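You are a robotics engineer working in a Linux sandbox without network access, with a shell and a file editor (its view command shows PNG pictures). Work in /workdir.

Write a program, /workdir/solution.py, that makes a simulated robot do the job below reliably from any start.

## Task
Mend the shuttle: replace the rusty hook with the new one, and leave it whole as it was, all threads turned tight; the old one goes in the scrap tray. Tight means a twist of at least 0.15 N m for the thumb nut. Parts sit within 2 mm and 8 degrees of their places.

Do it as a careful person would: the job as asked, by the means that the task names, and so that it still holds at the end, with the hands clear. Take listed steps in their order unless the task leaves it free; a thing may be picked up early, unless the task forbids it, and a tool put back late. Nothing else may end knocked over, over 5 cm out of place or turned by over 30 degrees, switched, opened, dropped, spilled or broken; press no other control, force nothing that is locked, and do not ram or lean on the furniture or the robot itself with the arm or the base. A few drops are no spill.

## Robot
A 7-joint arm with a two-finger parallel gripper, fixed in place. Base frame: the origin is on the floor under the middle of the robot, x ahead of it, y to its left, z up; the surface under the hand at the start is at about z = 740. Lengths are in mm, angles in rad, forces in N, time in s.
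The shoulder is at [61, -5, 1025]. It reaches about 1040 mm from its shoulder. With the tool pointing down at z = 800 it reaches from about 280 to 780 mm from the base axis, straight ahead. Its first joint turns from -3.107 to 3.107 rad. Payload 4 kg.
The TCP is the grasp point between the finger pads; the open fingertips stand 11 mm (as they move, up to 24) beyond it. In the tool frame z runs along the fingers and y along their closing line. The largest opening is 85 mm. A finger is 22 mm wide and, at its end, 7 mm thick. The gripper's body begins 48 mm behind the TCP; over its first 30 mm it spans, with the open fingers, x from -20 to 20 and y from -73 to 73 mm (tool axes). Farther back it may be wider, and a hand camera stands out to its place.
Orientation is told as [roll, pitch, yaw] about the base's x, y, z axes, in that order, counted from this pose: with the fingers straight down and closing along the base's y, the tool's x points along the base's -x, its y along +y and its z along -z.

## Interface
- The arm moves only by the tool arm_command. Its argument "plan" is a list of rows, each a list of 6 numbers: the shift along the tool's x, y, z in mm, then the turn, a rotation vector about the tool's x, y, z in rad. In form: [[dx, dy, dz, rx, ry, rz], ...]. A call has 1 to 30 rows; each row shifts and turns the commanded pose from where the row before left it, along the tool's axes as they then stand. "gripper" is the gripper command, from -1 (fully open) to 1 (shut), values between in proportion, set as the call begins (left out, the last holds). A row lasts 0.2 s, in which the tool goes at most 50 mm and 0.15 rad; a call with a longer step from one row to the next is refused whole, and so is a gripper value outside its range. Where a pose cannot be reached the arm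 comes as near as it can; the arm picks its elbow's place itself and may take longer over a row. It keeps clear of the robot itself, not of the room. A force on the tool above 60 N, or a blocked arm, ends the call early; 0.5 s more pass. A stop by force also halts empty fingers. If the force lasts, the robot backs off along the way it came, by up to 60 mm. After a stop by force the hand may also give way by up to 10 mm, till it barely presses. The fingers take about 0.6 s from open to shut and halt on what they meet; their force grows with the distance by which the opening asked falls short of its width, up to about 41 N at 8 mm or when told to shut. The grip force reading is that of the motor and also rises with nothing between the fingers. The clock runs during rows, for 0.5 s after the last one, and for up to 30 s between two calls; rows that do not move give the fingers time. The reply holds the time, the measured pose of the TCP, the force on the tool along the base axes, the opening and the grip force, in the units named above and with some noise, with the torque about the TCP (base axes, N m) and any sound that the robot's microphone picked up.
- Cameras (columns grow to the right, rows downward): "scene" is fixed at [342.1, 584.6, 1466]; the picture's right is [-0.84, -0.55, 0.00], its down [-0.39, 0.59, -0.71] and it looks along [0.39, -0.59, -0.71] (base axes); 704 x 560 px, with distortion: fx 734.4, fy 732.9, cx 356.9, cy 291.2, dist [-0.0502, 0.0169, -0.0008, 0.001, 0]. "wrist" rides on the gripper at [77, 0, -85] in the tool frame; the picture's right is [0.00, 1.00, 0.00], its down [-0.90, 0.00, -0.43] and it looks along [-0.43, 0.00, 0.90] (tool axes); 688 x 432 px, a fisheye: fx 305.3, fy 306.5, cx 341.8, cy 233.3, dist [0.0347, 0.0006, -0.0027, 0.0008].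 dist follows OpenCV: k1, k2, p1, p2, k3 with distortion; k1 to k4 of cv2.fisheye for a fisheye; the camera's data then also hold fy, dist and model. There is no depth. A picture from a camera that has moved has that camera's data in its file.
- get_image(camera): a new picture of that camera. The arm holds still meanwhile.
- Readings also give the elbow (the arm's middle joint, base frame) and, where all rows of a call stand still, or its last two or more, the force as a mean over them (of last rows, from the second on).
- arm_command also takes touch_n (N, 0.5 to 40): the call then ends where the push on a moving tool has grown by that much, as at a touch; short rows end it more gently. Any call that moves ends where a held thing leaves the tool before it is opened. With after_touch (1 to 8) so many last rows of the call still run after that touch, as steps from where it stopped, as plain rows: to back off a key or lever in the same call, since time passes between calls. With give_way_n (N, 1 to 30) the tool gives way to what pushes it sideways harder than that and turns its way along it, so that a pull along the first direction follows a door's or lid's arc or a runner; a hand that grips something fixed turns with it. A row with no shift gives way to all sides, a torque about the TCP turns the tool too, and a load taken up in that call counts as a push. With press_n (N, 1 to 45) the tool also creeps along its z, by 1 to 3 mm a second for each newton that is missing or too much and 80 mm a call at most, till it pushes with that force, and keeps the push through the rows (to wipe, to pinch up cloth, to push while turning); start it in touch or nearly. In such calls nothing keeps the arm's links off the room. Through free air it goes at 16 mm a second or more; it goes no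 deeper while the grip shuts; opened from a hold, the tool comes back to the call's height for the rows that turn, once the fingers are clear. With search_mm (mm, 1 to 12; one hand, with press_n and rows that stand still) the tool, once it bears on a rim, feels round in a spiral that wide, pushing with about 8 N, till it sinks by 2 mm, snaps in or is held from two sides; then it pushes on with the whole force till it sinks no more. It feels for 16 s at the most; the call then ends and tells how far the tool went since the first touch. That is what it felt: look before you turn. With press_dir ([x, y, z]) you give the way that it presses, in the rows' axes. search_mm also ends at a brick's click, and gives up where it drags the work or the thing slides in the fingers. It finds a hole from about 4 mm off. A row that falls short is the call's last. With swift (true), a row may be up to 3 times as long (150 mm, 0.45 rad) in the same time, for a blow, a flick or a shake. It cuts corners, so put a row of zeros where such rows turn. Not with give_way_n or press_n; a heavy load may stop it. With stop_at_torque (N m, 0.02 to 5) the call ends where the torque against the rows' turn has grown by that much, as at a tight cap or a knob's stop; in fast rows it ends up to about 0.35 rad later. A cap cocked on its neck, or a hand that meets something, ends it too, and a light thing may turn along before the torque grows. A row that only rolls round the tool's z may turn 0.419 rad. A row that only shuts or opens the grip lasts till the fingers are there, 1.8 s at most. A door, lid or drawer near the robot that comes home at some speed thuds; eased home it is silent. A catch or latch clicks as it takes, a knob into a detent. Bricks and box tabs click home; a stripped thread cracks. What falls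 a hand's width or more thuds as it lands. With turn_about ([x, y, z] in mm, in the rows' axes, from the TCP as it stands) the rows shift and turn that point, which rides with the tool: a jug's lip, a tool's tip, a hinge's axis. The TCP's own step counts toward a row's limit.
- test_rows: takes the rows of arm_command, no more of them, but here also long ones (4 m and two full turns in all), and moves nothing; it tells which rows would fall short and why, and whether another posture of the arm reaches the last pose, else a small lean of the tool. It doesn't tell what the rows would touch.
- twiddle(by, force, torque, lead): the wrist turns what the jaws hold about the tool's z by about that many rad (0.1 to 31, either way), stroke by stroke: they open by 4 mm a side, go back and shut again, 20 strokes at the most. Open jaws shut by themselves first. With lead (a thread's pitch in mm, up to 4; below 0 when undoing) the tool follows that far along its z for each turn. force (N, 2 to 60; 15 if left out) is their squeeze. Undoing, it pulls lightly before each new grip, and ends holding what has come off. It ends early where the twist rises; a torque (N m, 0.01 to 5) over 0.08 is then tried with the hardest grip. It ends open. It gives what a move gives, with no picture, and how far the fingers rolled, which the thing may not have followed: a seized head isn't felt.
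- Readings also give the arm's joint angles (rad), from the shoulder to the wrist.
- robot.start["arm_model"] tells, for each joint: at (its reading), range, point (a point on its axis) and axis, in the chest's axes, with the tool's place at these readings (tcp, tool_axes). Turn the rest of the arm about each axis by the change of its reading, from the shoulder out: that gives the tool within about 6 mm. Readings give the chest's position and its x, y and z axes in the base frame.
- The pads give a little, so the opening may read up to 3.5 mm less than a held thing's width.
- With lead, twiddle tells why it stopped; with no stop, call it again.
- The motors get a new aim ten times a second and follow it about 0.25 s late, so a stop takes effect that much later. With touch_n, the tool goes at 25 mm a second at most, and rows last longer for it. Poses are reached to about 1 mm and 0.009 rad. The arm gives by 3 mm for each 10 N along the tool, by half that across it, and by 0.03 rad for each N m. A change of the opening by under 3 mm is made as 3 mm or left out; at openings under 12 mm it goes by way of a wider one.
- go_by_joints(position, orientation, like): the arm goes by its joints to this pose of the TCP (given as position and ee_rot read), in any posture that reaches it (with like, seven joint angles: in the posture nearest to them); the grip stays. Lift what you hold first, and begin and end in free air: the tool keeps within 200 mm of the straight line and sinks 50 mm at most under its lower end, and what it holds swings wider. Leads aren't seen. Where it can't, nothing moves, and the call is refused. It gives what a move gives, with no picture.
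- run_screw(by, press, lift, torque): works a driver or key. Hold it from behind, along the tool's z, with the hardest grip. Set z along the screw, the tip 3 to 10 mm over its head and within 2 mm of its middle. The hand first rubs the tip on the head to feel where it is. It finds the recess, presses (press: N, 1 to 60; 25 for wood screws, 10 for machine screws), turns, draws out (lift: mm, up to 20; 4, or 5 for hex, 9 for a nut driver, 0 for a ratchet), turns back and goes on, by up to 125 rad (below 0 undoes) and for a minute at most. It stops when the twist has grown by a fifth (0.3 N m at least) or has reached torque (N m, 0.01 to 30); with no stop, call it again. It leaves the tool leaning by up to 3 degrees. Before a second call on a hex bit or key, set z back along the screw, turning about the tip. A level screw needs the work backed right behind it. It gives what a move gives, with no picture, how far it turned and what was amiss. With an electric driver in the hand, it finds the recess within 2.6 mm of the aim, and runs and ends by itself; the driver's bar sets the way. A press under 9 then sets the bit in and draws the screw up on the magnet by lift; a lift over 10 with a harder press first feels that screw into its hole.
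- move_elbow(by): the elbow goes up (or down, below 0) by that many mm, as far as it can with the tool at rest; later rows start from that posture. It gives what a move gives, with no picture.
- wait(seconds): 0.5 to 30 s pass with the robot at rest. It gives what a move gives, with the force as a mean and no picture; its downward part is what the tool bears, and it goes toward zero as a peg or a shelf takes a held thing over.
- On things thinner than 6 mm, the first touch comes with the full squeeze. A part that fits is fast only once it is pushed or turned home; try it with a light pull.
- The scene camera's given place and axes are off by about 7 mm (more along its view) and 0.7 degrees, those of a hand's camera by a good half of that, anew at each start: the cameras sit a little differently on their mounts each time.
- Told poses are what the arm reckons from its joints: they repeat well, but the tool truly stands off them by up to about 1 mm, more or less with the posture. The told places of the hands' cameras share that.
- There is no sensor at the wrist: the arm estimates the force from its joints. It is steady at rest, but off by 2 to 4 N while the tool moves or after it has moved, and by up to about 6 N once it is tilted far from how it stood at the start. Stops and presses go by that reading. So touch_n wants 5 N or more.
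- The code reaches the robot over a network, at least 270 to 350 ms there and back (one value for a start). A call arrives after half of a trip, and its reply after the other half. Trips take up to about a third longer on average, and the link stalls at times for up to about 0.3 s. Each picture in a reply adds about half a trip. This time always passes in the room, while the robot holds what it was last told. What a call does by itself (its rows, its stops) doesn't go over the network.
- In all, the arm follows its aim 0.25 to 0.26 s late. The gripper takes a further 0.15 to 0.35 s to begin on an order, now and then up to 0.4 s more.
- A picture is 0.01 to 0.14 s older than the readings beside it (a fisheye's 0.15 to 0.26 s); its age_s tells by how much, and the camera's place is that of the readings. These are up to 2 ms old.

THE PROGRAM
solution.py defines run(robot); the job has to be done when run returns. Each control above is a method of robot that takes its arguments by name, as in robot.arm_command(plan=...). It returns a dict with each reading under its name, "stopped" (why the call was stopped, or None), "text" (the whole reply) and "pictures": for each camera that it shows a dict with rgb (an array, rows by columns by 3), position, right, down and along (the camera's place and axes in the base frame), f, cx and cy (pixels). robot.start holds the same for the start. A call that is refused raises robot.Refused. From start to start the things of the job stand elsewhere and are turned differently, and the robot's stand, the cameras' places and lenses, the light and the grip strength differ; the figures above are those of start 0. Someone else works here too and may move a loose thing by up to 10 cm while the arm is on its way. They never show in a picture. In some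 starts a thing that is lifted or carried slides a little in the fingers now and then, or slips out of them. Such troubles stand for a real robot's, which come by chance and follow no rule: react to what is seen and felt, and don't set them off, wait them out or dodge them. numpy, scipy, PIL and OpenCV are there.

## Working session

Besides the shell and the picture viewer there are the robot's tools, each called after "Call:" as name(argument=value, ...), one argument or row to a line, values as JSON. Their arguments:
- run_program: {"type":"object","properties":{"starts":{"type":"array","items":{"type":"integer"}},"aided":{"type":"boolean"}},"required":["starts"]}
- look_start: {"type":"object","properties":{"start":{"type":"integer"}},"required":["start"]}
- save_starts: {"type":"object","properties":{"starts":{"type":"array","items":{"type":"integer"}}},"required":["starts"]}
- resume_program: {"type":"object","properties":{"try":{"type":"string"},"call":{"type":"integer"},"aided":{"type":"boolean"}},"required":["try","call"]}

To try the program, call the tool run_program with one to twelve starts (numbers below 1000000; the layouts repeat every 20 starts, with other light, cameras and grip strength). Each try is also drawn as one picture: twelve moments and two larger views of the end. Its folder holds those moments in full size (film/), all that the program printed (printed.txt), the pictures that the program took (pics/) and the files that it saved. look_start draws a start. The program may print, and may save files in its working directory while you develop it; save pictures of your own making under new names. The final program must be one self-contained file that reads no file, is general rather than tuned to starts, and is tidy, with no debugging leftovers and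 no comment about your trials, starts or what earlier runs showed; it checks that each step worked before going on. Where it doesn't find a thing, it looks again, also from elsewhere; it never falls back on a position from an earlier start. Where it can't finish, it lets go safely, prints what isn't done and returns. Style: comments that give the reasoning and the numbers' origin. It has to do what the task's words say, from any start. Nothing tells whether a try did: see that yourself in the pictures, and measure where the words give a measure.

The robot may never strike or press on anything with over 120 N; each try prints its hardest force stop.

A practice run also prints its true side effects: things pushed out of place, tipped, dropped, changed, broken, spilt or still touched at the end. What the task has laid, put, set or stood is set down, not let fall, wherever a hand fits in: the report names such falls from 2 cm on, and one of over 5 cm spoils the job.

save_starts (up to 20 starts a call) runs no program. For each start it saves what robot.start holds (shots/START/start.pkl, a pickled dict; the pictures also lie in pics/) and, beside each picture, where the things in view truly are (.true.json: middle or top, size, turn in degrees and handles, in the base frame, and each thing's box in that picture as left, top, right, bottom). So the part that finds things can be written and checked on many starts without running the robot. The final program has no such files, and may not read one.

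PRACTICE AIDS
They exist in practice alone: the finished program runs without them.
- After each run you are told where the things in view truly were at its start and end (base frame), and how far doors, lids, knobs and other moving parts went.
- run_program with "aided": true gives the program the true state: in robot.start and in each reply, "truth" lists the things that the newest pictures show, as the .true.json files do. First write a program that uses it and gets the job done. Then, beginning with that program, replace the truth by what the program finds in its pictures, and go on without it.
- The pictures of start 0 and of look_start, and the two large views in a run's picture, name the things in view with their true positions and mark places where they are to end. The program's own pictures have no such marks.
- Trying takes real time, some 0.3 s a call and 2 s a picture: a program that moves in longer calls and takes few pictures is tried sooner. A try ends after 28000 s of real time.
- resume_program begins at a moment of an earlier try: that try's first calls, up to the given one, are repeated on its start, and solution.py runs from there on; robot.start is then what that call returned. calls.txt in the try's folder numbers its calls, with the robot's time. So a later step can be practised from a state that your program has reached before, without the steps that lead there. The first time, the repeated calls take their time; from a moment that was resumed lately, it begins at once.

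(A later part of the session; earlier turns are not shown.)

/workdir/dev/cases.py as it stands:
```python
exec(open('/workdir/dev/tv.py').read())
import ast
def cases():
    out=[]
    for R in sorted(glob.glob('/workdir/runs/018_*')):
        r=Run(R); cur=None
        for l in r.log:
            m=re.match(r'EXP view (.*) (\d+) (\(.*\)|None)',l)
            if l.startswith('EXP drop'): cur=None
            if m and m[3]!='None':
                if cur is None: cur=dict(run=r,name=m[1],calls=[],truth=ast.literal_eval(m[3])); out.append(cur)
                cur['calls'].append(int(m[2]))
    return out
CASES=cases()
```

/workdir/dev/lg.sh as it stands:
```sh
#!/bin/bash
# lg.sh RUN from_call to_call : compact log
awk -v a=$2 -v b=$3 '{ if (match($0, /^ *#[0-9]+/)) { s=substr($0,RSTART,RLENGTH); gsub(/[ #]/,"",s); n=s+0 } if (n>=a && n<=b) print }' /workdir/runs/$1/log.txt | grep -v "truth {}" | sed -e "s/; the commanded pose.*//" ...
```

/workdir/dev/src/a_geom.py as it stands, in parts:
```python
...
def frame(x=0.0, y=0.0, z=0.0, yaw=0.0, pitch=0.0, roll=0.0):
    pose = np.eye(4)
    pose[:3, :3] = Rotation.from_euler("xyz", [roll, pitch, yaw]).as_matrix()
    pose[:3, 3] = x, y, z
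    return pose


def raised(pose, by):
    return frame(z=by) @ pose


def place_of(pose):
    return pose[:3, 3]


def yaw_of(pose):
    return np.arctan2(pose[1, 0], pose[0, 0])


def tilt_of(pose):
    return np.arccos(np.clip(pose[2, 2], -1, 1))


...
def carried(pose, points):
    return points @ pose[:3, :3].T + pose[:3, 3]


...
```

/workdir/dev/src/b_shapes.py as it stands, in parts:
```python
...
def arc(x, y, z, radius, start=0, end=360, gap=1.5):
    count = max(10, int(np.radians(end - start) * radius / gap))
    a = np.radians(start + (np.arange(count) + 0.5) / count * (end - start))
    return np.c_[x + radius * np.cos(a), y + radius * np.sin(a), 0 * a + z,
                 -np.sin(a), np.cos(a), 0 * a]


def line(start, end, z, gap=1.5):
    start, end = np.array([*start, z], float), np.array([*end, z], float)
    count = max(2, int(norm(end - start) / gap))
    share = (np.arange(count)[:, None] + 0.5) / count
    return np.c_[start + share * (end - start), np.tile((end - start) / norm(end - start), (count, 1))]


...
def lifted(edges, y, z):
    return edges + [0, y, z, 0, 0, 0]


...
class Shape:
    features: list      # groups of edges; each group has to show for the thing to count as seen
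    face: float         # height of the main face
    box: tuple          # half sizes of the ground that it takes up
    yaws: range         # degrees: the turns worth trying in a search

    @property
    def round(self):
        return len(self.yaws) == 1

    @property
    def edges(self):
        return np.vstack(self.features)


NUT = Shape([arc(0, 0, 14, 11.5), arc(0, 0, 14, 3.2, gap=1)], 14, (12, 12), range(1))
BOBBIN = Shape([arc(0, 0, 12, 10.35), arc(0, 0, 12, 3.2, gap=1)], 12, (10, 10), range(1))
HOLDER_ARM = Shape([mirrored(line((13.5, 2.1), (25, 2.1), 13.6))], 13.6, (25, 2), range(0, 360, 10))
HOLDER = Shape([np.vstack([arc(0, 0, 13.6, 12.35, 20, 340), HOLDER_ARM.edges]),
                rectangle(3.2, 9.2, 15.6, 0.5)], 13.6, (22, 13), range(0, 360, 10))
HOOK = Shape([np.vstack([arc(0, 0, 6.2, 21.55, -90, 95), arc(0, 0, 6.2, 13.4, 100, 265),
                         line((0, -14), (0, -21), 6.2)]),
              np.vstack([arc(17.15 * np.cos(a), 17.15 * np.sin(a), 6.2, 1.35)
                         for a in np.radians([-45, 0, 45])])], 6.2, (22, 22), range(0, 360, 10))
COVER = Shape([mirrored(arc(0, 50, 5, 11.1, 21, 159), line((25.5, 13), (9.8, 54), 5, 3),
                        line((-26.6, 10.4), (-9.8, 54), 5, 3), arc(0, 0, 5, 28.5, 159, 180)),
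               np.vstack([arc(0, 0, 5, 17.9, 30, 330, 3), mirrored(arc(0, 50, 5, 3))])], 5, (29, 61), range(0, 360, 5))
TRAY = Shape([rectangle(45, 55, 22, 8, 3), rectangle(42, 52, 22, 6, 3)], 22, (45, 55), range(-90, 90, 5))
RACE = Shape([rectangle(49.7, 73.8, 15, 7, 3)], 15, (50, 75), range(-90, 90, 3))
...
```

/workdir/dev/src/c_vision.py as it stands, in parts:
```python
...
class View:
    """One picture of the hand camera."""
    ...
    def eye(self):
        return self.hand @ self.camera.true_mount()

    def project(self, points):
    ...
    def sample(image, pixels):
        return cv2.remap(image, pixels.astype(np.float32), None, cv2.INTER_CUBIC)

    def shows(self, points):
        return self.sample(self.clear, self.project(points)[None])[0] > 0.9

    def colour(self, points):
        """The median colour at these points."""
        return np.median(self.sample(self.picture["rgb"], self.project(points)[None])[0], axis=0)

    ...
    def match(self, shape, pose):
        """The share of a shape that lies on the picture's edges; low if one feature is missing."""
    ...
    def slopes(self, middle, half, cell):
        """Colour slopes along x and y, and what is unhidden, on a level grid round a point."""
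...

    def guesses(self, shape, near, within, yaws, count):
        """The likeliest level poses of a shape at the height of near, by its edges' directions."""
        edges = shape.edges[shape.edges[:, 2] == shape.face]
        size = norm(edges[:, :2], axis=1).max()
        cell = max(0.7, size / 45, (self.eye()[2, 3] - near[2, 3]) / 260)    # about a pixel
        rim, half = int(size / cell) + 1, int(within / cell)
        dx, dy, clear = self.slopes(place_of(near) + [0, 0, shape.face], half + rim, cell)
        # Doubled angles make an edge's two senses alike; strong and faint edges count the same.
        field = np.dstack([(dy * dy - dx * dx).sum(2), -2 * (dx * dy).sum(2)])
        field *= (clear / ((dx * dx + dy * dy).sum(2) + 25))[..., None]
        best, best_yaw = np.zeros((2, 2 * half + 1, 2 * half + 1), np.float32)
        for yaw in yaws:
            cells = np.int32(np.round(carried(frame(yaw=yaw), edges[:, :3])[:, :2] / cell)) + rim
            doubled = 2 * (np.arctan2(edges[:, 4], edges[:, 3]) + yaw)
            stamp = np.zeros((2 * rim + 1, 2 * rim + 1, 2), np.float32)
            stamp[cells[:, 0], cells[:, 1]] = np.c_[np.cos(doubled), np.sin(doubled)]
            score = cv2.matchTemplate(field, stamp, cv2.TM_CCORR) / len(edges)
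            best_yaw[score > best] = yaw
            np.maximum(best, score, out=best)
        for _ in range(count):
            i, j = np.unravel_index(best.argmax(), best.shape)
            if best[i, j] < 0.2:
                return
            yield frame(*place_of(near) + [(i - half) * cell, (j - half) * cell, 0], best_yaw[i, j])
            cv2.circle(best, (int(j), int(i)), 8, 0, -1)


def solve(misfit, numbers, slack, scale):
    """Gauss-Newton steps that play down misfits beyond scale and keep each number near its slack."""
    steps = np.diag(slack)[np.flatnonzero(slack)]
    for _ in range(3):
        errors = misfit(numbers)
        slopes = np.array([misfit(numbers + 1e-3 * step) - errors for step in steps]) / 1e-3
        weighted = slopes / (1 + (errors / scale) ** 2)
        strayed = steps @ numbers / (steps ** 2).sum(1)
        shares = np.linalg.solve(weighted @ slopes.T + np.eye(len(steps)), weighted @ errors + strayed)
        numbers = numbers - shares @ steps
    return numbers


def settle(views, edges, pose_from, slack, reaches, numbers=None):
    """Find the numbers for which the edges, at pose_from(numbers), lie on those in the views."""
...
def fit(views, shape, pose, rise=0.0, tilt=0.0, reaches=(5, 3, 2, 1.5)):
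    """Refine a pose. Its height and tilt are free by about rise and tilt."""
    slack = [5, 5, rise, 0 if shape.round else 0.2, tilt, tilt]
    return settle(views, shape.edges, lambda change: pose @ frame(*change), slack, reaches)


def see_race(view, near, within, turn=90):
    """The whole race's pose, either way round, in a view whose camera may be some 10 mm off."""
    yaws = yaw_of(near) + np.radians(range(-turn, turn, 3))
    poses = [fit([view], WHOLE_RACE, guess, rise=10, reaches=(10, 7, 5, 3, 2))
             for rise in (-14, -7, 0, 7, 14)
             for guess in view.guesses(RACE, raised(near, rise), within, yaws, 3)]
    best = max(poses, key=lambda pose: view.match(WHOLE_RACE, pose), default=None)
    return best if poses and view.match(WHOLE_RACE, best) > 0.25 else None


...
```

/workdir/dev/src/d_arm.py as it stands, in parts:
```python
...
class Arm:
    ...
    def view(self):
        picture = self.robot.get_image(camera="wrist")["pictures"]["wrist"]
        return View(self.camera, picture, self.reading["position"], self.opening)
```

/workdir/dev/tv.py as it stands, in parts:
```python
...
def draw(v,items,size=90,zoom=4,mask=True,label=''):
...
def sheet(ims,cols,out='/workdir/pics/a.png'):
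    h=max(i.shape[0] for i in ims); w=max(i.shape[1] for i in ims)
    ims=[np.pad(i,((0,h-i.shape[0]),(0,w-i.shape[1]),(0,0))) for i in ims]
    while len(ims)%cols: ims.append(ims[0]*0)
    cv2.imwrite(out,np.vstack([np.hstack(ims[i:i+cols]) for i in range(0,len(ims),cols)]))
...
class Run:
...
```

```bash
cd /workdir; dev/lg.sh 020_start38 408 425 230; for r in 36 37 39 40 43 46 48 50 53 54 55; do echo -n "$r: "; awk '/> insert/{n=$0; gsub(/.*insert\(/,"",n); gsub(/,.*/,"",n); s=""} /< feel/{if(n)s=s" "$NF} /< insert|! insert/{printf "%s:%s | ", substr(n,1,8), s; n=""}' runs/020_start$r/log.txt; echo; done
```

```text
#408  {1, 'gripper': 0.14} t953 (572.80 5.60 840.40 0.3°) F [1.1, -0.7, -1.0] w 36.7 g 0.0 
> find(bobbin holder)
#409  {6} t955 (567.30 125.50 841.00 0.2°) F [-0.4, -0.5, -2.0] w 36.7 g 0.0 
#410 view w=36.7 hand (567.30 125.50 841.00 0.3°)
< passes(bobbin holder, view410, (602.80 125.38 752.82 0.5°), need=0.40) = True m=0.74 w=-0.06
< find(bobbin holder) = view410 pose (602.80 125.38 752.82 0.5°) in race (-4.74 119.93 0.00 0.5°)
#411  {4} t957 (602.90 125.70 840.30 0.5°) F [-1.6, 0.8, -1.1] w 36.7 g 0.1 
#412  {7, T} t959 (603.00 125.60 806.40 0.5°) F [-1.4, -0.8, -2.0] w 36.7 g 0.0 
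< feel((602.80 125.38 806.32 0.5°), step=5) = 0.08 
#413 view w=36.7 hand (603.00 125.60 806.40 0.6°)
#414  {8, T} t962 (603.10 125.70 784.00 0.5°) F [-1.1, -1.2, -0.6] w 36.7 g 0.1 
< feel((602.62 125.44 784.32 0.4°), step=3) = -0.32 
#415  {1, 'gripper': 0.64} t964 (603.00 125.60 784.00 0.5°) F [-0.9, -1.0, -0.7] w 24.5 g 34.5 
#416 view w=24.5 hand (603.00 125.60 784.00 0.6°)
< see_hold(view416, sure=True) = (-0.01 0.03 -31.18 1.1°) was (-0.32 0.00 -31.18 -0.1°) m=0.75
< pick(bobbin holder) = None pose (602.62 125.44 752.82 0.4°) in race (-4.92 119.99 0.00 0.4°)
> insert(bobbin holder, rests=0)
#417  {8, T} t967 (603.10 125.30 814.70 0.5°) F [-1.8, -0.7, -1.7] w 24.5 g 34.9 
< feel((602.62 125.44 815.00 0.4°), step=4) = -0.30 
#418  {12} t970 (608.30 5.30 832.10 -0.9°) F [-0.6, 0.1, -2.2] w 24.5 g 34.5 
#419 view w=24.5 hand (608.30 5.30 832.10 -0.8°)
truth {'bobbin holder': ([615.0, 5.0, 809.0], -90.0, 0)}
< see_hold(view419) = (-0.08 0.07 -31.18 1.5°) was (-0.01 0.03 -31.18 1.1°) m=0.77
< race_stands(view419) = True d=(0.01 0.26 0.00 0.1°) m=0.64
#420  {3} t972 (608.20 5.00 830.10 -1.4°) F [-1.4, -0.2, -0.7] w 24.5 g 34.0 
#421  {12, T} t975 (607.90 5.60 816.90 -1.4°) F [0.3, 0.8, 0.6] w 24.5 g 34.4 stopped in row 12: touch
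< feel((608.10 5.43 813.00 -1.4°)) = 3.90 
#422  {1, 'gripper': 0.14} t977 (607.90 5.60 816.90 -1.4°) F [0.6, 0.9, -0.3] w 36.4 g 0.1 
#423  {5} t979 (608.40 5.40 838.70 -1.4°) F [-2.0, 0.5, -1.3] w 36.4 g 0.1 
< insert(bobbin holder, rests=0) = True 
#424  {4} t980 (572.50 5.60 840.70 0.0°) F [-0.5, 1.3, -1.4] w 36.4 g 0.1 
#425 view w=36.4 hand (572.50 5.60 840.70 0.0°)
truth {'bobbin holder': ([615.0, 5.0, 794.0], -91.0, 4)}
< passes(bobbin holder, view425, (606.96 5.47 784.82 -1.2°), need=0.35) = True m=0.72 w=-0.06
< check_seat(bobbin holder) = None pose (606.96 5.47 784.82 -1.2°) in race (-0.70 0.02 32.00 -1.2°)
< put_on(bobbin holder) = None 
SAVED state 12 call 425
< persist(put_on, bobbin holder) = None 
> persist(scrap, rusty hook)
> scrap(rusty hook)
> find(scrap tray)
36: new hook: 0.08 6.98 2.68 | bobbin: 0.40 2.90 | race cov: 0.85 3.20 | thumb nu: -0.40 2.80 | thumb nu: -0.80 2.40 | bobbin h: 0.10 2.90 | 
37: new hook: 0.41 2.51 | bobbin: 0.20 2.80 | race cov: 1.03 2.90 | thumb nu: 0.20 2.90 | thumb nu: -0.00 2.90 | bobbin h: 0.20 3.10 | 
39: new hook: 0.59 3.09 | bobbin: 0.50 2.50 | race cov: 0.15 3.10 | thumb nu: -0.20 4.70 | thumb nu: 0.80 2.70 | bobbin h: 0.20 2.90 | 
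40: new hook: 1.13 2.73 | bobbin: -0.30 3.00 | race cov: -0.15 2.80 | thumb nu: 0.30 2.30 | thumb nu: -0.80 2.90 | bobbin h: -0.30 3.10 | 
43: new hook: 1.03 2.83 | bobbin: 0.40 3.00 | race cov: 0.50 3.30 | thumb nu: 0.00 2.30 | thumb nu: -0.30 5.10 2.50 | bobbin h: -0.40 3.00 | 
46: new hook: -0.81 | new hook: 0.50 3.10 | bobbin: 0.10 2.90 | race cov: 0.05 3.10 | thumb nu: -0.00 2.60 | thumb nu: -0.70 2.90 | bobbin h: -0.30 | bobbin h: 0.20 2.90 | 
48: new hook: 1.38 2.98 | bobbin: -0.20 2.90 | race cov: -0.14 2.90 | thumb nu: -0.20 2.70 | thumb nu: 0.30 2.70 | bobbin h: 0.10 | bobbin h: 0.60 3.30 | 
50: new hook: -0.85 2.85 | bobbin: -0.60 3.20 | race cov: -0.00 3.10 | thumb nu: -0.70 2.60 | thumb nu: -0.60 2.90 | bobbin h: -0.30 3.00 | 
53: new hook: -0.30 2.81 | bobbin: 0.30 2.80 | race cov: 0.60 2.70 | thumb nu: 0.80 2.50 | thumb nu: 0.90 2.60 | bobbin h: 0.80 2.90 | 
54: new hook: 0.76 4.06 | bobbin: 0.40 3.40 | race cov: 0.10 2.80 | thumb nu: -1.50 2.80 | thumb nu: 0.40 | thumb nu: 0.10 5.50 2.50 | bobbin h: 0.10 2.80 | 
55: new hook: 1.42 3.02 | bobbin: 0.50 2.90 | race cov: -0.15 | race cov: 0.55 3.10 | thumb nu: -0.40 2.10 | thumb nu: -0.10 2.50 | bobbin h: 0.40 3.20 | 
```

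View /workdir/runs/020_start38/film.png

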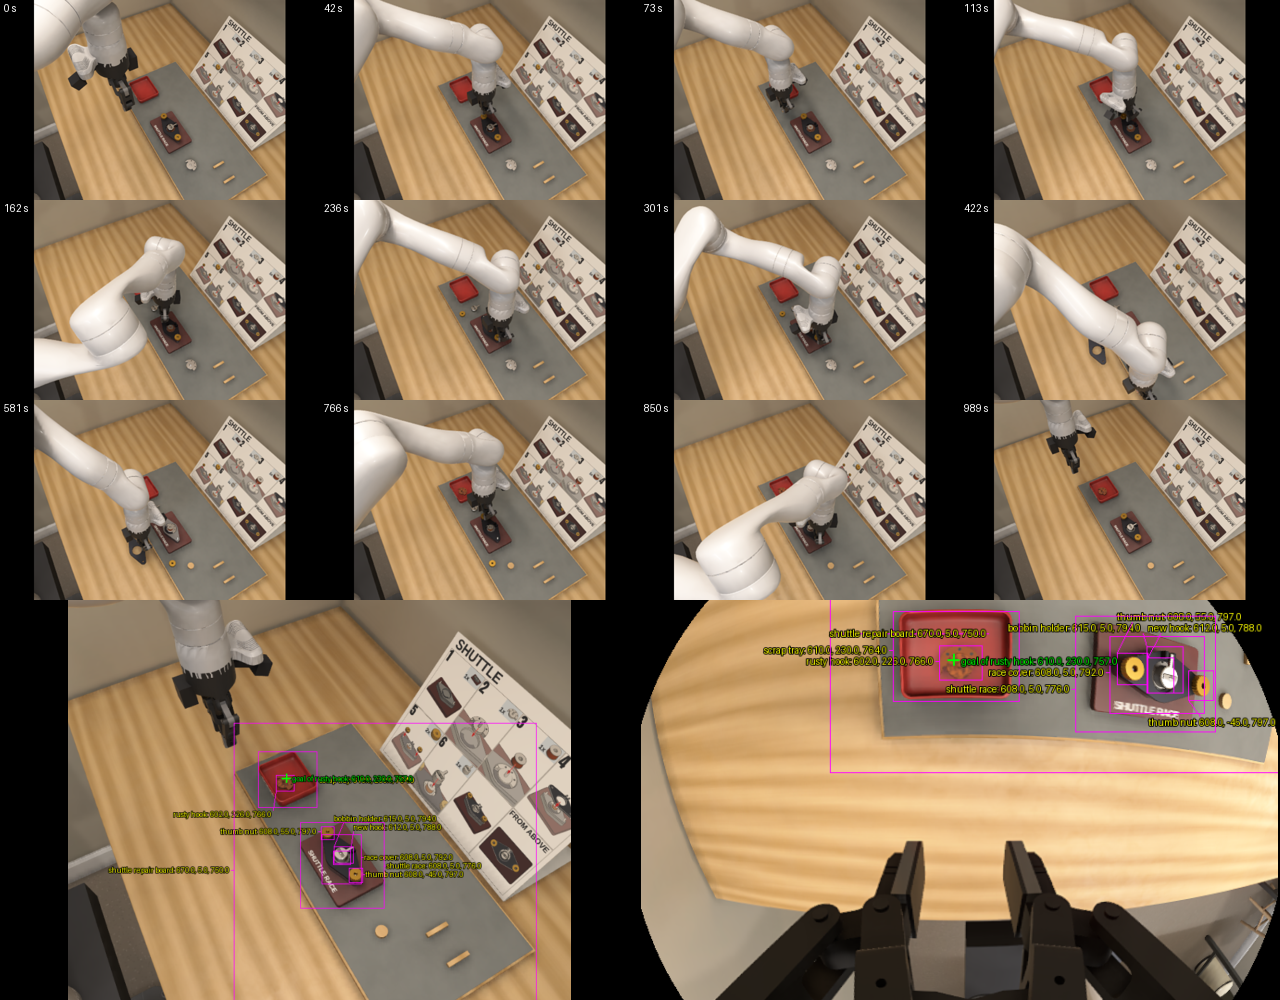

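```bash
cd /workdir; cat > dev/stats.py <<'EOF'
import re,sys,glob,collections,numpy as np
M=collections.defaultdict(list); W=collections.defaultdict(list)
for f in sorted(sum((glob.glob('/workdir/runs/%s_*/log.txt'%a) for a in sys.argv[1:]),[])):
    L=open(f).read().split('\n'); n=0
    for i,l in enumerate(L):
        m=re.search(r'< passes\((.*?), view(\d+).*need=(0.40|0.35)\) = (\w+) m=(\S+) w=(\S+)',l)
        if m:
            if m[4]=='True': M[m[1]+m[3]].append(float(m[5])); W[m[1]].append(float(m[6]))
            elif m[3]=='0.40': print(f.split('/')[3],'miss',m[1],'view',m[2],m[5],m[6],'slip' if any('left the tool' in x for x in L[i-14:i]) else '')
        m=re.search(r'race_stands.*= (\w+) .* m=(\S+)',l)
        if m: M['race_stands'].append(float(m[2]))
        m=re.search(r'see_hold.*= \(.* m=(\S+)',l)
        if m: M['hold'].append(float(m[1]))
for k,v in sorted(M.items()): print(k,len(v),np.percentile(v,[0,5,50]).round(2))
for k,v in sorted(W.items()): print('w',k,np.percentile(v,[0,50,100]).round(2))
EOF
python3 dev/stats.py 019 020
```

```text
020_start37 miss thumb nut view 332 0.97 0.08 
020_start37 miss thumb nut view 336 0.10 0.03 
020_start38 miss new hook view 229 0.07 -0.04 slip
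020_start46 miss rusty hook view 206 0.15 0.86 slip
020_start46 miss new hook view 243 0.10 -0.05 slip
020_start48 miss thumb nut view 332 0.98 0.14 
020_start54 miss thumb nut view 351 0.00 -0.03 
020_start54 miss thumb nut view 357 0.12 0.06 
bobbin holder0.35 14 [0.66 0.69 0.74]
bobbin holder0.40 31 [0.64 0.67 0.78]
bobbin0.35 14 [0.54 0.55 0.64]
bobbin0.40 28 [0.8  0.81 0.84]
hold 288 [0.08 0.61 0.74]
new hook0.35 14 [0.9  0.91 0.94]
new hook0.40 17 [0.46 0.48 0.9 ]
race cover0.35 14 [0.76 0.76 0.81]
race cover0.40 29 [0.76 0.77 0.81]
race_stands 84 [0.49 0.5  0.61]
rusty hook0.40 57 [0.57 0.64 0.75]
scrap tray0.40 43 [0.73 0.74 0.9 ]
thumb nut0.40 84 [0.74 0.78 0.85]
w bobbin [-0.2  -0.02  0.02]
w bobbin holder [-0.14 -0.05  0.02]
w new hook [-0.19 -0.11  0.02]
w race cover [-0.16 -0.14 -0.12]
w rusty hook [0.74 0.78 0.85]
w scrap tray [0.56 0.62 0.7 ]
w thumb nut [0.16 0.72 1.03]
```

```bash
cd /workdir; dev/lg.sh 020_start37 330 342 170 | grep -v "= False m=0.[012]" | head -30; dev/lg.sh 020_start54 350 358 170 | grep -v "= False m=0.[012]"| head -20; grep -H "see_hold.* m=0.[0-5]" runs/020*/log.txt | cut -c1-160; grep -H "passes(new hook.*need=0.40.*m=0.[45]" runs/020*/log.txt | cut -c1-160
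cat > /tmp/s.py <<'EOF'
exec(open('/workdir/dev/tv.py').read())
ims=[]
for R,n in (('020_start37',332),('020_start48',332),('020_start37',334),('020_start54',351)):
    r=Run(R); v=r.view(n); ims.append(cv2.resize(v.picture['rgb'][:,:,::-1],None,fx=0.9,fy=0.9))
sheet(ims,2)
EOF
python3 /tmp/s.py
```

```text
#330  {1, 'gripper': 0.15} t728 (573.20 55.40 841.30 0.2°) F [-0.3, 0.4, 0.7] w 35.8 g 0.1 
> find(thumb nut)
#331  {6} t730 (514.70 -57.40 841.30 0.8°) F [0.6, 0.7, -0.2] w 35.8 g 0.0 
#332 view w=35.8 hand (514.70 -57.40 841.30 0.8°)
< passes(thumb nut, view332, (550.16 -56.72 752.62 -0.0°), need=0.40) = False m=0.97 w=0.08
< passes(thumb nut, view332, (550.21 -56.72 752.76 0.0°), 0.50) = False m=0.97 w=0.08
< passes(thumb nut, view332, (610.78 15.45 752.71 0.0°), 0.50) = False m=0.40 w=-0.12
< passes(thumb nut, view332, (546.79 -56.57 740.16 0.0°), 0.50) = False m=0.42 w=0.09
< passes(thumb nut, view332, (551.62 -56.83 758.28 0.0°), 0.50) = False m=0.81 w=0.08
< passes(thumb nut, view332, (610.12 12.59 759.64 0.0°), 0.50) = False m=0.41 w=-0.10
< passes(thumb nut, view332, (554.18 -56.72 767.00 0.0°), 0.50) = False m=0.39 w=0.08
< passes(thumb nut, view332, (609.25 9.61 767.51 0.0°), 0.50) = False m=0.40 w=-0.11
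#333  {6} t733 (574.50 -115.70 922.60 0.8°) F [0.1, 0.9, 0.5] w 35.8 g 0.0 
#334 view w=35.8 hand (574.50 -115.70 922.60 0.8°)
< passes(thumb nut, view334, (550.76 -56.63 752.47 0.0°), 0.35) = False m=0.94 w=0.10
< passes(thumb nut, view334, (603.57 17.88 752.69 0.0°), 0.35) = False m=0.43 w=-0.12
< passes(thumb nut, view334, (545.62 -53.42 739.97 0.0°), 0.35) = False m=0.86 w=0.09
< passes(thumb nut, view334, (601.65 24.97 739.64 0.0°), 0.35) = False m=0.39 w=-0.12
< passes(thumb nut, view334, (553.53 -58.33 759.09 0.0°), 0.35) = False m=0.86 w=0.10
< passes(thumb nut, view334, (605.06 14.15 759.67 0.0°), 0.35) = False m=0.42 w=-0.12
< passes(thumb nut, view334, (556.70 -59.97 767.23 0.0°), 0.35) = False m=0.64 w=0.08
< passes(thumb nut, view334, (606.65 9.95 767.65 0.0°), 0.35) = False m=0.43 w=-0.11
< passes(thumb nut, view334, (563.10 -65.35 780.47 0.0°), 0.35) = True m=0.47 w=0.20
< passes(thumb nut, view334, (609.36 3.39 780.54 0.0°), 0.35) = False m=0.38 w=-0.11
< passes(thumb nut, view334, (567.70 -67.80 790.31 0.0°), 0.35) = True m=0.42 w=0.22
#335  {6} t736 (528.60 -65.80 840.40 0.8°) F [0.1, -0.1, -0.6] w 35.8 g 0.1 
#336 view w=35.8 hand (528.60 -65.80 840.40 0.8°)
< passes(thumb nut, view336, (550.40 -56.81 752.39 0.0°), 0.50) = True m=0.83 w=1.09
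< passes(thumb nut, view336, (608.59 16.75 752.63 0.0°), 0.50) = False m=0.41 w=-0.12
< passes(thumb nut, view336, (546.11 -55.80 740.17 0.0°), 0.50) = True m=0.55 w=1.08
#350  {6} t750 (466.20 -57.80 840.30 0.4°) F [1.7, 1.3, -0.7] w 36.0 g 0.1 
#351 view w=36.0 hand (466.20 -57.80 840.30 0.4°)
< passes(thumb nut, view351, (529.59 -147.64 752.43 0.0°), 0.50) = False m=0.93 w=-0.06
< passes(thumb nut, view351, (559.90 15.29 752.73 0.0°), 0.50) = False m=0.43 w=-0.11
< passes(thumb nut, view351, (528.91 -154.02 740.10 0.0°), 0.50) = False m=0.59 w=-0.05
< passes(thumb nut, view351, (530.10 -144.54 758.67 0.0°), 0.50) = False m=0.76 w=-0.06
< passes(thumb nut, view351, (559.42 12.74 759.59 0.0°), 0.50) = False m=0.44 w=-0.12
< passes(thumb nut, view351, (529.77 -139.42 767.30 0.0°), 0.50) = False m=0.44 w=-0.05
< passes(thumb nut, view351, (558.73 9.53 767.53 0.0°), 0.50) = False m=0.42 w=-0.12
< passes(thumb nut, view351, (557.03 4.65 780.63 0.0°), 0.50) = False m=0.37 w=-0.12
< passes(thumb nut, view351, (554.41 48.85 790.32 0.0°), 0.50) = False m=0.43 w=0.08
< passes(thumb nut, view351, (556.34 1.23 790.50 0.0°), 0.50) = False m=0.37 w=-0.12
#352  {6} t753 (523.50 -115.20 922.00 0.4°) F [-0.4, 0.6, 0.6] w 36.0 g 0.0 
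#353 view w=36.0 hand (523.50 -115.20 922.00 0.4°)
< passes(thumb nut, view353, (529.86 -147.04 752.94 0.0°), 0.35) = False m=0.87 w=-0.18
< passes(thumb nut, view353, (553.27 17.83 752.68 0.0°), 0.35) = False m=0.42 w=-0.12
< passes(thumb nut, view353, (525.57 -148.62 739.90 0.0°), 0.35) = False m=0.67 w=-0.18
< passes(thumb nut, view353, (551.55 24.43 739.62 0.0°), 0.35) = False m=0.38 w=-0.13
< passes(thumb nut, view353, (531.71 -146.32 759.50 0.0°), 0.35) = False m=0.89 w=-0.17
< passes(thumb nut, view353, (554.54 14.18 759.71 0.0°), 0.35) = False m=0.43 w=-0.11
runs/020_start39/log.txt:   < see_hold(view47, sure=True) = (-0.53 0.01 -26.96 -0.0°) was (0.02 0.00 -26.96 -0.0°) m=0.56
runs/020_start39/log.txt:   < see_hold(view90, sure=True) = (-0.64 0.03 -27.25 -0.0°) was (-0.17 0.00 -27.25 -0.0°) m=0.59
runs/020_start39/log.txt:   < see_hold(view106, sure=True) = (-0.44 -0.06 -26.41 0.0°) was (-0.47 0.00 -26.41 0.0°) m=0.59
runs/020_start40/log.txt:   < see_hold(view165, sure=True) = (-24.12 -0.11 -30.60 -0.5°) was (-23.90 0.00 -30.60 -0.1°) m=0.50
runs/020_start43/log.txt:   < see_hold(view201, sure=True) = (-0.21 0.32 -32.55 0.3°) was (-0.47 0.00 -32.55 0.3°) m=0.59
runs/020_start46/log.txt:   < see_hold(view215, sure=True) = (0.22 0.00 -31.28 -0.3°) was (0.22 0.00 -31.28 -0.3°) m=0.08
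runs/020_start46/log.txt:   < see_hold(view426) = None was (0.26 0.05 -31.28 1.1°) m=0.41
runs/020_start48/log.txt:   < see_hold(view403) = None was (0.35 -0.08 -31.38 -0.4°) m=0.44
runs/020_start50/log.txt:   < see_hold(view165, sure=True) = (-24.17 -0.11 -30.23 0.4° t3.1) was (-23.85 0.00 -30.25 0.2° t3.1) m=0.50
runs/020_start55/log.txt:   < see_hold(view165, sure=True) = (-23.63 -0.18 -31.01 -0.4°) was (-23.77 0.00 -31.01 -0.3°) m=0.57
runs/020_start55/log.txt:   < see_hold(view201, sure=True) = (0.34 0.03 -32.57 1.1°) was (-0.15 0.00 -32.58 0.1°) m=0.47
runs/020_start55/log.txt:   < see_hold(view265) = None was (-23.02 -0.10 -31.33 -0.2°) m=0.21
runs/020_start55/log.txt:   < see_hold(view418) = (1.36 0.01 -31.38 0.5°) was (1.39 -0.03 -31.38 -1.0°) m=0.58
runs/020_start53/log.txt:    < passes(new hook, view216, (700.87 -94.12 766.15 3.8°), need=0.40) = True m=0.46 w=-0.19
runs/020_start54/log.txt:    < passes(new hook, view229, (551.43 -95.16 766.99 1.2°), need=0.40) = True m=0.58 w=-0.14
```

View /workdir/pics/a.png

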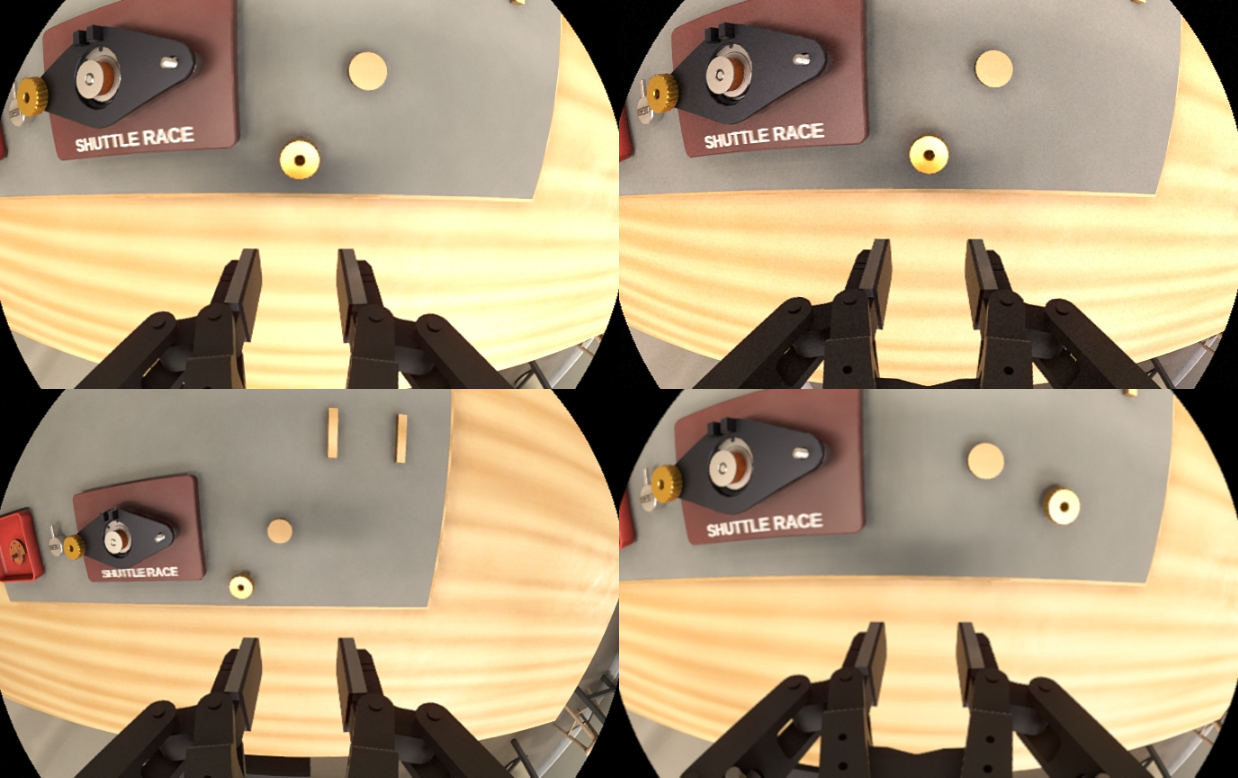

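```bash
cd /workdir; cat > /tmp/s.py <<'EOF'
exec(open('/workdir/dev/cases.py').read())
for R,n,p in (('020_start37',332,(550.2,-56.7,752.6)),('020_start48',332,None),('020_start37',334,(550.2,-56.7,752.6)),('020_start54',351,(529.6,-147.6,752.4)),('020_start54',353,(529.6,-147.6,752.4))):
    r=Run(R); v=r.view(n); T=frame(*p) if p else r.race@frame(-58,-112)
    print(v.colour(carried(T,NUT.features[0][:,:3]*[.75,.75,1])), r.state['mat_colour'])
# rectified undersides
def rect(v,T,z,half=30,k=6):
    g=np.arange(-half*k,half*k)/k; x,y=np.meshgrid(-g,-g,indexing='ij')
    im=View.sample(v.picture['rgb'][:,:,::-1].copy(),v.project(carried(T,np.stack([x,y,0*x+z],-1))))
    for a in range(-half,half+1,5):
        i=int((half-a)*k); cv2.line(im,(i,0),(i,6),(0,0,255)); cv2.line(im,(0,i),(6,i),(0,0,255))
    return im
ims=[]
for i in (8,12,27):
    c=CASES[i]; r=c['run']; T=frame(*c['truth'][0][:2],r.race[2,3]); vs=[r.view(n) for n in c['calls']]
    for name,e in (('boss',arc(0,0,14,6)),('head',arc(0,0,9,11.5)),('bore',arc(0,0,14,3.2,gap=1))):
        def tr(nums): return T@frame(*nums[:3])@np.diag([1+nums[3],1+nums[3],1,1])
        p=settle(vs,e,tr,[3,3,2,0.1],(4,3,2,1.5,1.5)); print(i,name,'r',(p[0,0]*norm(e[0,:2])).round(2),'z',(p[2,3]-r.race[2,3]+e[0,2]).round(2),(p[:2,3]-T[:2,3]))
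for i in (0,7,11,26):
    c=CASES[i]; r=c['run']; vs=[r.view(n) for n in c['calls']]
    T0=frame(*c['truth'][0][:2],r.race[2,3]-13)
    sh=Shape([arc(0,0,15.6,12.35)],15.6,0,range(1))
    g=next(vs[0].guesses(sh,T0,15,[0],1))
    for name,e in (('rim',arc(0,0,15.6,12.4)),('inner',arc(0,0,15.6,11))):
        def tr(nums): return g@frame(*nums[:3])@np.diag([1+nums[3],1+nums[3],1,1])
        p=settle(vs,e,tr,[3,3,2,0.03],(2,1.5,1.5)); print(i,name,'r',(p[0,0]*norm(e[0,:2])).round(2),'z',(p[2,3]-r.race[2,3]+13+e[0,2]).round(2),(p[:2,3]-T0[:2,3]))
    if i in(0,7): ims+=[rect(vs[k],g,3.6) for k in (1,4)]
for i in (10,37):
    c=CASES[i]; r=c['run']; vs=[r.view(n) for n in c['calls']]
    T=frame(*c['truth'][0],np.radians(c['truth'][1]+90),pitch=np.radians(-148))@frame(-4,0,-9)
    T2=frame(*c['truth'][0],np.radians(c['truth'][1]+90),pitch=np.radians(148))@frame(-4,0,-9)
    ims+=[rect(vs[5],T,0),rect(vs[5],T2,0)]
sheet(ims,4)
EOF
python3 /tmp/s.py
```

```text
[255.  254.5 195.5] [161.5 150.5 134. ]
[254.  253.5 178. ] [170.5 157.5 141. ]
[255.  254.  190.5] [161.5 150.5 134. ]
[255.  255.  225.5] [183. 172. 152.]
[255. 255. 254.] [183. 172. 152.]
8 boss r 5.77 z 13.03 [-0.16  0.33]
8 head r 11.44 z 9.51 [-0.03  0.34]
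8 bore r 2.66 z 13.9 [-0.1   0.19]
12 boss r 5.17 z 13.79 [ 1.24 -0.27]
12 head r 11.3 z 9.33 [-0.92 -0.43]
12 bore r 2.98 z 13.51 [-0.96 -0.55]
27 boss r 5.77 z 13.13 [-0.2   0.25]
27 head r 11.38 z 9.52 [-0.15  0.2 ]
27 bore r 2.74 z 13.94 [-0.13  0.05]
0 rim r 12.5 z 16.01 [ 5.86 -0.88]
0 inner r 11.01 z 15.36 [ 5.69 -1.23]
7 rim r 11.85 z 15.16 [ 7.31 -3.21]
7 inner r 11.59 z 15.31 [ 7.38 -3.09]
11 rim r 11.84 z 16.08 [6.54 1.35]
11 inner r 11.54 z 15.84 [6.55 1.5 ]
26 rim r 11.9 z 15.52 [7.85 1.12]
26 inner r 11.65 z 15.13 [7.7  1.08]
```

View /workdir/pics/a.png

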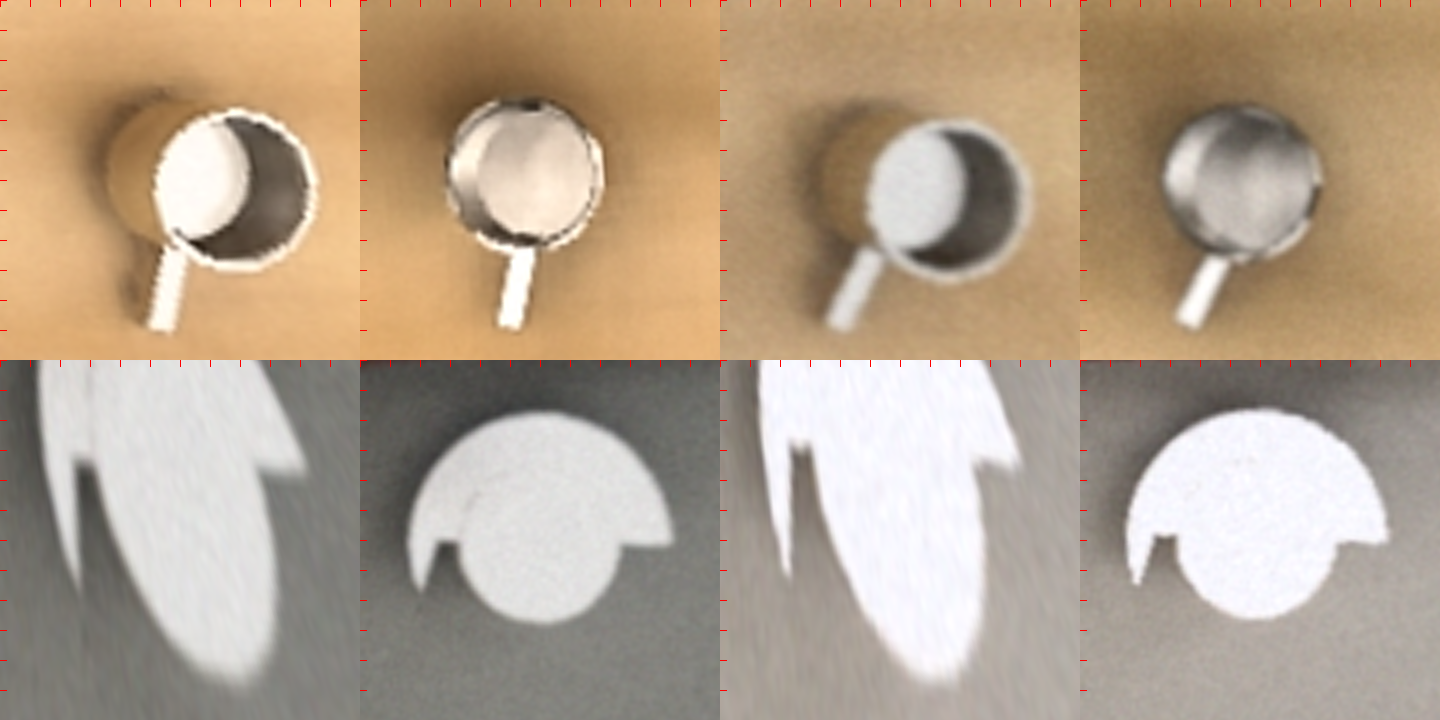

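```bash
cd /workdir; cp -r dev/src dev/src_v20; python3 - <<'EOF'
p='dev/src/b_shapes.py'; s=open(p).read()
s=s.replace('''    yaws: range         # degrees: the turns worth trying in a search

''','''    yaws: range         # degrees: the turns worth trying in a search
    side: int = 1       # -1 for an underside

''')
s=s.replace('''        return np.vstack(self.features)

''','''        return np.vstack(self.features)

    def turns(self, toward=None):
        """The attitudes to try: level ones, or all in which the face looks toward a direction."""
        leans = [np.eye(4)] if toward is None else [
            frame(yaw=way, pitch=tilt) for tilt in np.radians(range(0, 181, 15))
            for way in np.linspace(0, 2 * np.pi, int(24 * np.sin(tilt)) + 1, endpoint=False)]
        return [lean @ frame(yaw=yaw) for lean in leans for yaw in np.radians(self.yaws)
                if toward is None or self.side * lean[:3, 2] @ toward > 0.5]

''')
s=s.replace('''TRAY = Shape''','''NUT_UNDERSIDE = Shape([arc(0, 0, 4.5, 11.4), arc(0, 0, 0.5, 5.8, gap=1), arc(0, 0, 0, 2.8, gap=1)],
                      4.5, NUT.box, NUT.yaws, -1)
HOLDER_UNDERSIDE = Shape([arc(0, 0, 0, 11.8), lifted(HOLDER_ARM.edges, 0, -1.5)], 0, HOLDER.box, HOLDER.yaws, -1)
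HOOK_UNDERSIDE = Shape([lifted(HOOK.features[0], 0, -6.2)], 0, HOOK.box, HOOK.yaws, -1)
TRAY = Shape''')
open(p,'w').write(s)

p='dev/src/c_vision.py'; s=open(p).read()
old=s[s.index("    def guesses(self"):s.index("def solve(")]
new='''    def toward(self, point):
        """The direction from a point to the camera."""
        sight = place_of(self.eye()) - point
        return sight / norm(sight)

    def faces(self, shape, pose):
        """Whether a shape would be in the picture, and not too nearly edge on."""
        return (shape.side * pose[:3, 2] @ self.toward(place_of(pose)) > 0.35
                and self.shows(carried(pose, shape.edges[:, :3])).mean() > 0.7)

    def guesses(self, shape, middle, within, turns, count):
        """The likeliest poses of a shape whose face is level with middle, by its edges' directions."""
        points, ways = shape.edges[:, :3] - [0, 0, shape.face], shape.edges[:, 3:]
        sight = self.toward(middle)
        flatten = np.c_[np.eye(2), -sight[:2] / sight[2]]
        casts = [flatten @ turn[:3, :3] for turn in turns]
        size = max(abs(points @ cast.T).max() for cast in casts)
        cell = max(0.7, size / 45, (self.eye()[2, 3] - middle[2]) / 260)    # about a pixel
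        rim, half = int(size / cell) + 1, int(within / cell)
        dx, dy, clear = self.slopes(middle, half + rim, cell)
        # Doubled angles make an edge's two senses alike; strong and faint edges count the same.
        field = np.dstack([(dy * dy - dx * dx).sum(2), -2 * (dx * dy).sum(2)])
        field *= (clear / ((dx * dx + dy * dy).sum(2) + 25))[..., None]
        best, best_turn = np.zeros((2, 2 * half + 1, 2 * half + 1), np.float32)
        for index, cast in enumerate(casts):
            cells = np.int32(np.round(points @ cast.T / cell)) + rim
            doubled = 2 * np.arctan2(ways @ cast[1], ways @ cast[0])
            stamp = np.zeros((2 * rim + 1, 2 * rim + 1, 2), np.float32)
            stamp[cells[:, 0], cells[:, 1]] = np.c_[np.cos(doubled), np.sin(doubled)]
            score = cv2.matchTemplate(field, stamp, cv2.TM_CCORR) / len(points)
            best_turn[score > best] = index
            np.maximum(best, score, out=best)
        for _ in range(count):
            i, j = np.unravel_index(best.argmax(), best.shape)
            if best[i, j] < 0.2:
                return
            place = middle + [(i - half) * cell, (j - half) * cell, 0]
            yield frame(*place) @ turns[int(best_turn[i, j])] @ frame(z=-shape.face)
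            cv2.circle(best, (int(j), int(i)), 8, 0, -1)


'''
s=s.replace(old,new)
s=s.replace('''def see_race(''','''def sightings(views, shape, middle, within):
    """Poses, in any attitude, in which views from several sides agree on a shape, with their match."""
    for view in views:
        for rough in view.guesses(shape, middle, within, shape.turns(view.toward(middle)), 4):
            # How a tilted face looks depends on the line of sight, so its turn is sought anew.
            face = carried(rough, [0, 0, shape.face])
            sight = view.toward(face)
            for guess in view.guesses(shape, face, 4, shape.turns(sight), 1):
                others = [other for other in views if other is not view and other.faces(shape, guess)]
                if not others:
                    continue
                guess = fit([view], shape, guess, rise=0.5, tilt=0.1)
                # One view leaves the distance open; the others settle it.
                pose = max((frame(*sight * depth) @ guess for depth in range(-30, 31, 2)),
                           key=lambda pose: sum(other.match(shape, pose) for other in others))
                pose = fit([view, *others], shape, pose, rise=3, tilt=0.2)
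                matches = [other.match(shape, pose) for other in views if other.faces(shape, pose)]
                yield sum(matches) / (len(matches) + 1), pose


def see_race(''')
s=s.replace('''    yaws = yaw_of(near) + np.radians(range(-turn, turn, 3))
''','''    turns = [frame(yaw=yaw_of(near) + yaw) for yaw in np.radians(range(-turn, turn, 3))]
''').replace("view.guesses(RACE, raised(near, rise), within, yaws, 3)","view.guesses(RACE, place_of(near) + [0, 0, RACE.face + rise], within, turns, 3)")
open(p,'w').write(s)
EOF
cat > dev/t11.py <<'EOF'
exec(open('/workdir/dev/cases.py').read())
cv2.setNumThreads(1)
SH={'thumb nut':([NUT,NUT_UNDERSIDE],(0,0,7)),'bobbin':([BOBBIN],(0,0,6)),'bobbin holder':([HOLDER,HOLDER_UNDERSIDE],(7,0,8)),'race cover':([COVER],(0,0,7.5)),'new hook':([HOOK,HOOK_UNDERSIDE],(4,0,9)),'rusty hook':([HOOK,HOOK_UNDERSIDE],(4,0,9))}
rng=np.random.default_rng(0)
for i in eval(sys.argv[1]):
    c=CASES[i]; r=c['run']; vs=[r.view(n) for n in c['calls']]; vs=[vs[k] for k in (0,1,2,3,5)]
    shapes,cen=SH[c['name']]; t=np.array(c['truth'][0]); t0=time.time()
    mid=np.array([*(t[:2]+np.random.default_rng(i).uniform(-35,35,2)),r.race[2,3]+15])
    res=sorted(((m,p,sh) for sh in shapes for m,p in sightings(vs,sh,mid,70)),key=lambda x:-x[0])
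    out=[]; seen=[]
    for m,p,sh in res:
        if any(norm(place_of(p-q))<2.5 and norm(p[:3,2]-q[:3,2])<.2 for q in seen): continue
        seen.append(p); out.append('%.2f n%d e%.1f t%.0f'%(m,sum(v.faces(sh,p) for v in vs),norm(carried(p,np.array(cen))-t),np.degrees(tilt_of(p))))
    print(i,c['name'][:10],c['truth'][2],'|',' | '.join(out[:3]),'%.0fs'%(time.time()-t0),flush=True)
EOF
export OMP_NUM_THREADS=1 OPENBLAS_NUM_THREADS=1; (timeout 560 python3 dev/t11.py "range(0,45,2)" > /tmp/a.txt &  timeout 560 python3 dev/t11.py "range(1,45,2)" > /tmp/b.txt; wait); sort -n /tmp/a.txt /tmp/b.txt
```

```text
0 bobbin hol 180 | 0.57 n5 e1.2 t176 | 0.34 n4 e2.5 t123 | 0.30 n5 e12.7 t143 132s
1 thumb nut 42 | 0.57 n4 e0.7 t38 | 0.27 n5 e43.5 t12 | 0.25 n4 e52.0 t29 5s
2 thumb nut 41 | 0.59 n5 e1.2 t43 | 0.31 n5 e32.4 t11 | 0.30 n5 e5.9 t31 5s
3 race cover 37 | 0.65 n4 e1.0 t36 | 0.37 n5 e2.8 t29 | 0.20 n4 e55.6 t25 101s
4 bobbin 180 | 0.75 n5 e0.6 t2 | 0.45 n5 e90.0 t34 | 0.45 n5 e88.3 t35 3s
5 rusty hook 27 | 0.70 n5 e1.6 t26 | 0.69 n5 e11.1 t154 | 0.50 n5 e2.8 t15 125s
6 new hook 27 | 0.70 n5 e1.1 t26 | 0.67 n5 e11.2 t153 | 0.49 n5 e1.9 t16 124s
7 bobbin hol 180 | 0.62 n5 e0.8 t176 | 0.41 n5 e3.3 t166 | 0.35 n4 e9.8 t139 132s
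8 thumb nut 180 | 0.64 n5 e0.6 t180 | 0.39 n5 e4.7 t23 | 0.34 n5 e4.9 t1 6s
9 race cover 22 | 0.65 n5 e1.2 t21 | 0.24 n4 e7.8 t40 | 0.23 n5 e61.6 t10 101s
10 new hook 148 | 0.54 n5 e0.6 t150 | 0.41 n5 e3.3 t157 | 0.35 n5 e5.8 t143 119s
12 thumb nut 180 | 0.59 n5 e1.2 t180 | 0.43 n5 e5.1 t1 | 0.33 n5 e55.1 t9 5s
14 new hook 41 | 0.67 n4 e1.4 t40 | 0.65 n4 e13.2 t140 | 0.46 n5 e4.7 t27 124s
16 thumb nut 90 | 0.24 n2 e16.4 t83 | 0.23 n1 e21.3 t105 | 0.22 n3 e22.7 t98 5s
18 bobbin 53 | 0.44 n5 e63.4 t19 | 0.43 n5 e64.8 t18 | 0.38 n5 e22.6 t9 3s
```

```bash
cd /workdir; cat > /tmp/s.py <<'EOF'
exec(open('/workdir/dev/cases.py').read())
ims=[]
for i in (5,18,20,34,36):
    c=CASES[i]
    for n in c['calls']:
        v=c['run'].view(n); T=frame(*c['truth'][0]); d=norm(place_of(v.eye())-place_of(T))
        size=int(60*305/d)
        ims.append(draw(v,[(Shape([arc(0,0,0,0.1)],0,0,range(1)),T)],size,200/size,False,'%d %s'%(i,c['truth'][2])))
sheet(ims,6)
EOF
python3 /tmp/s.py
```

```text
(no output)
```

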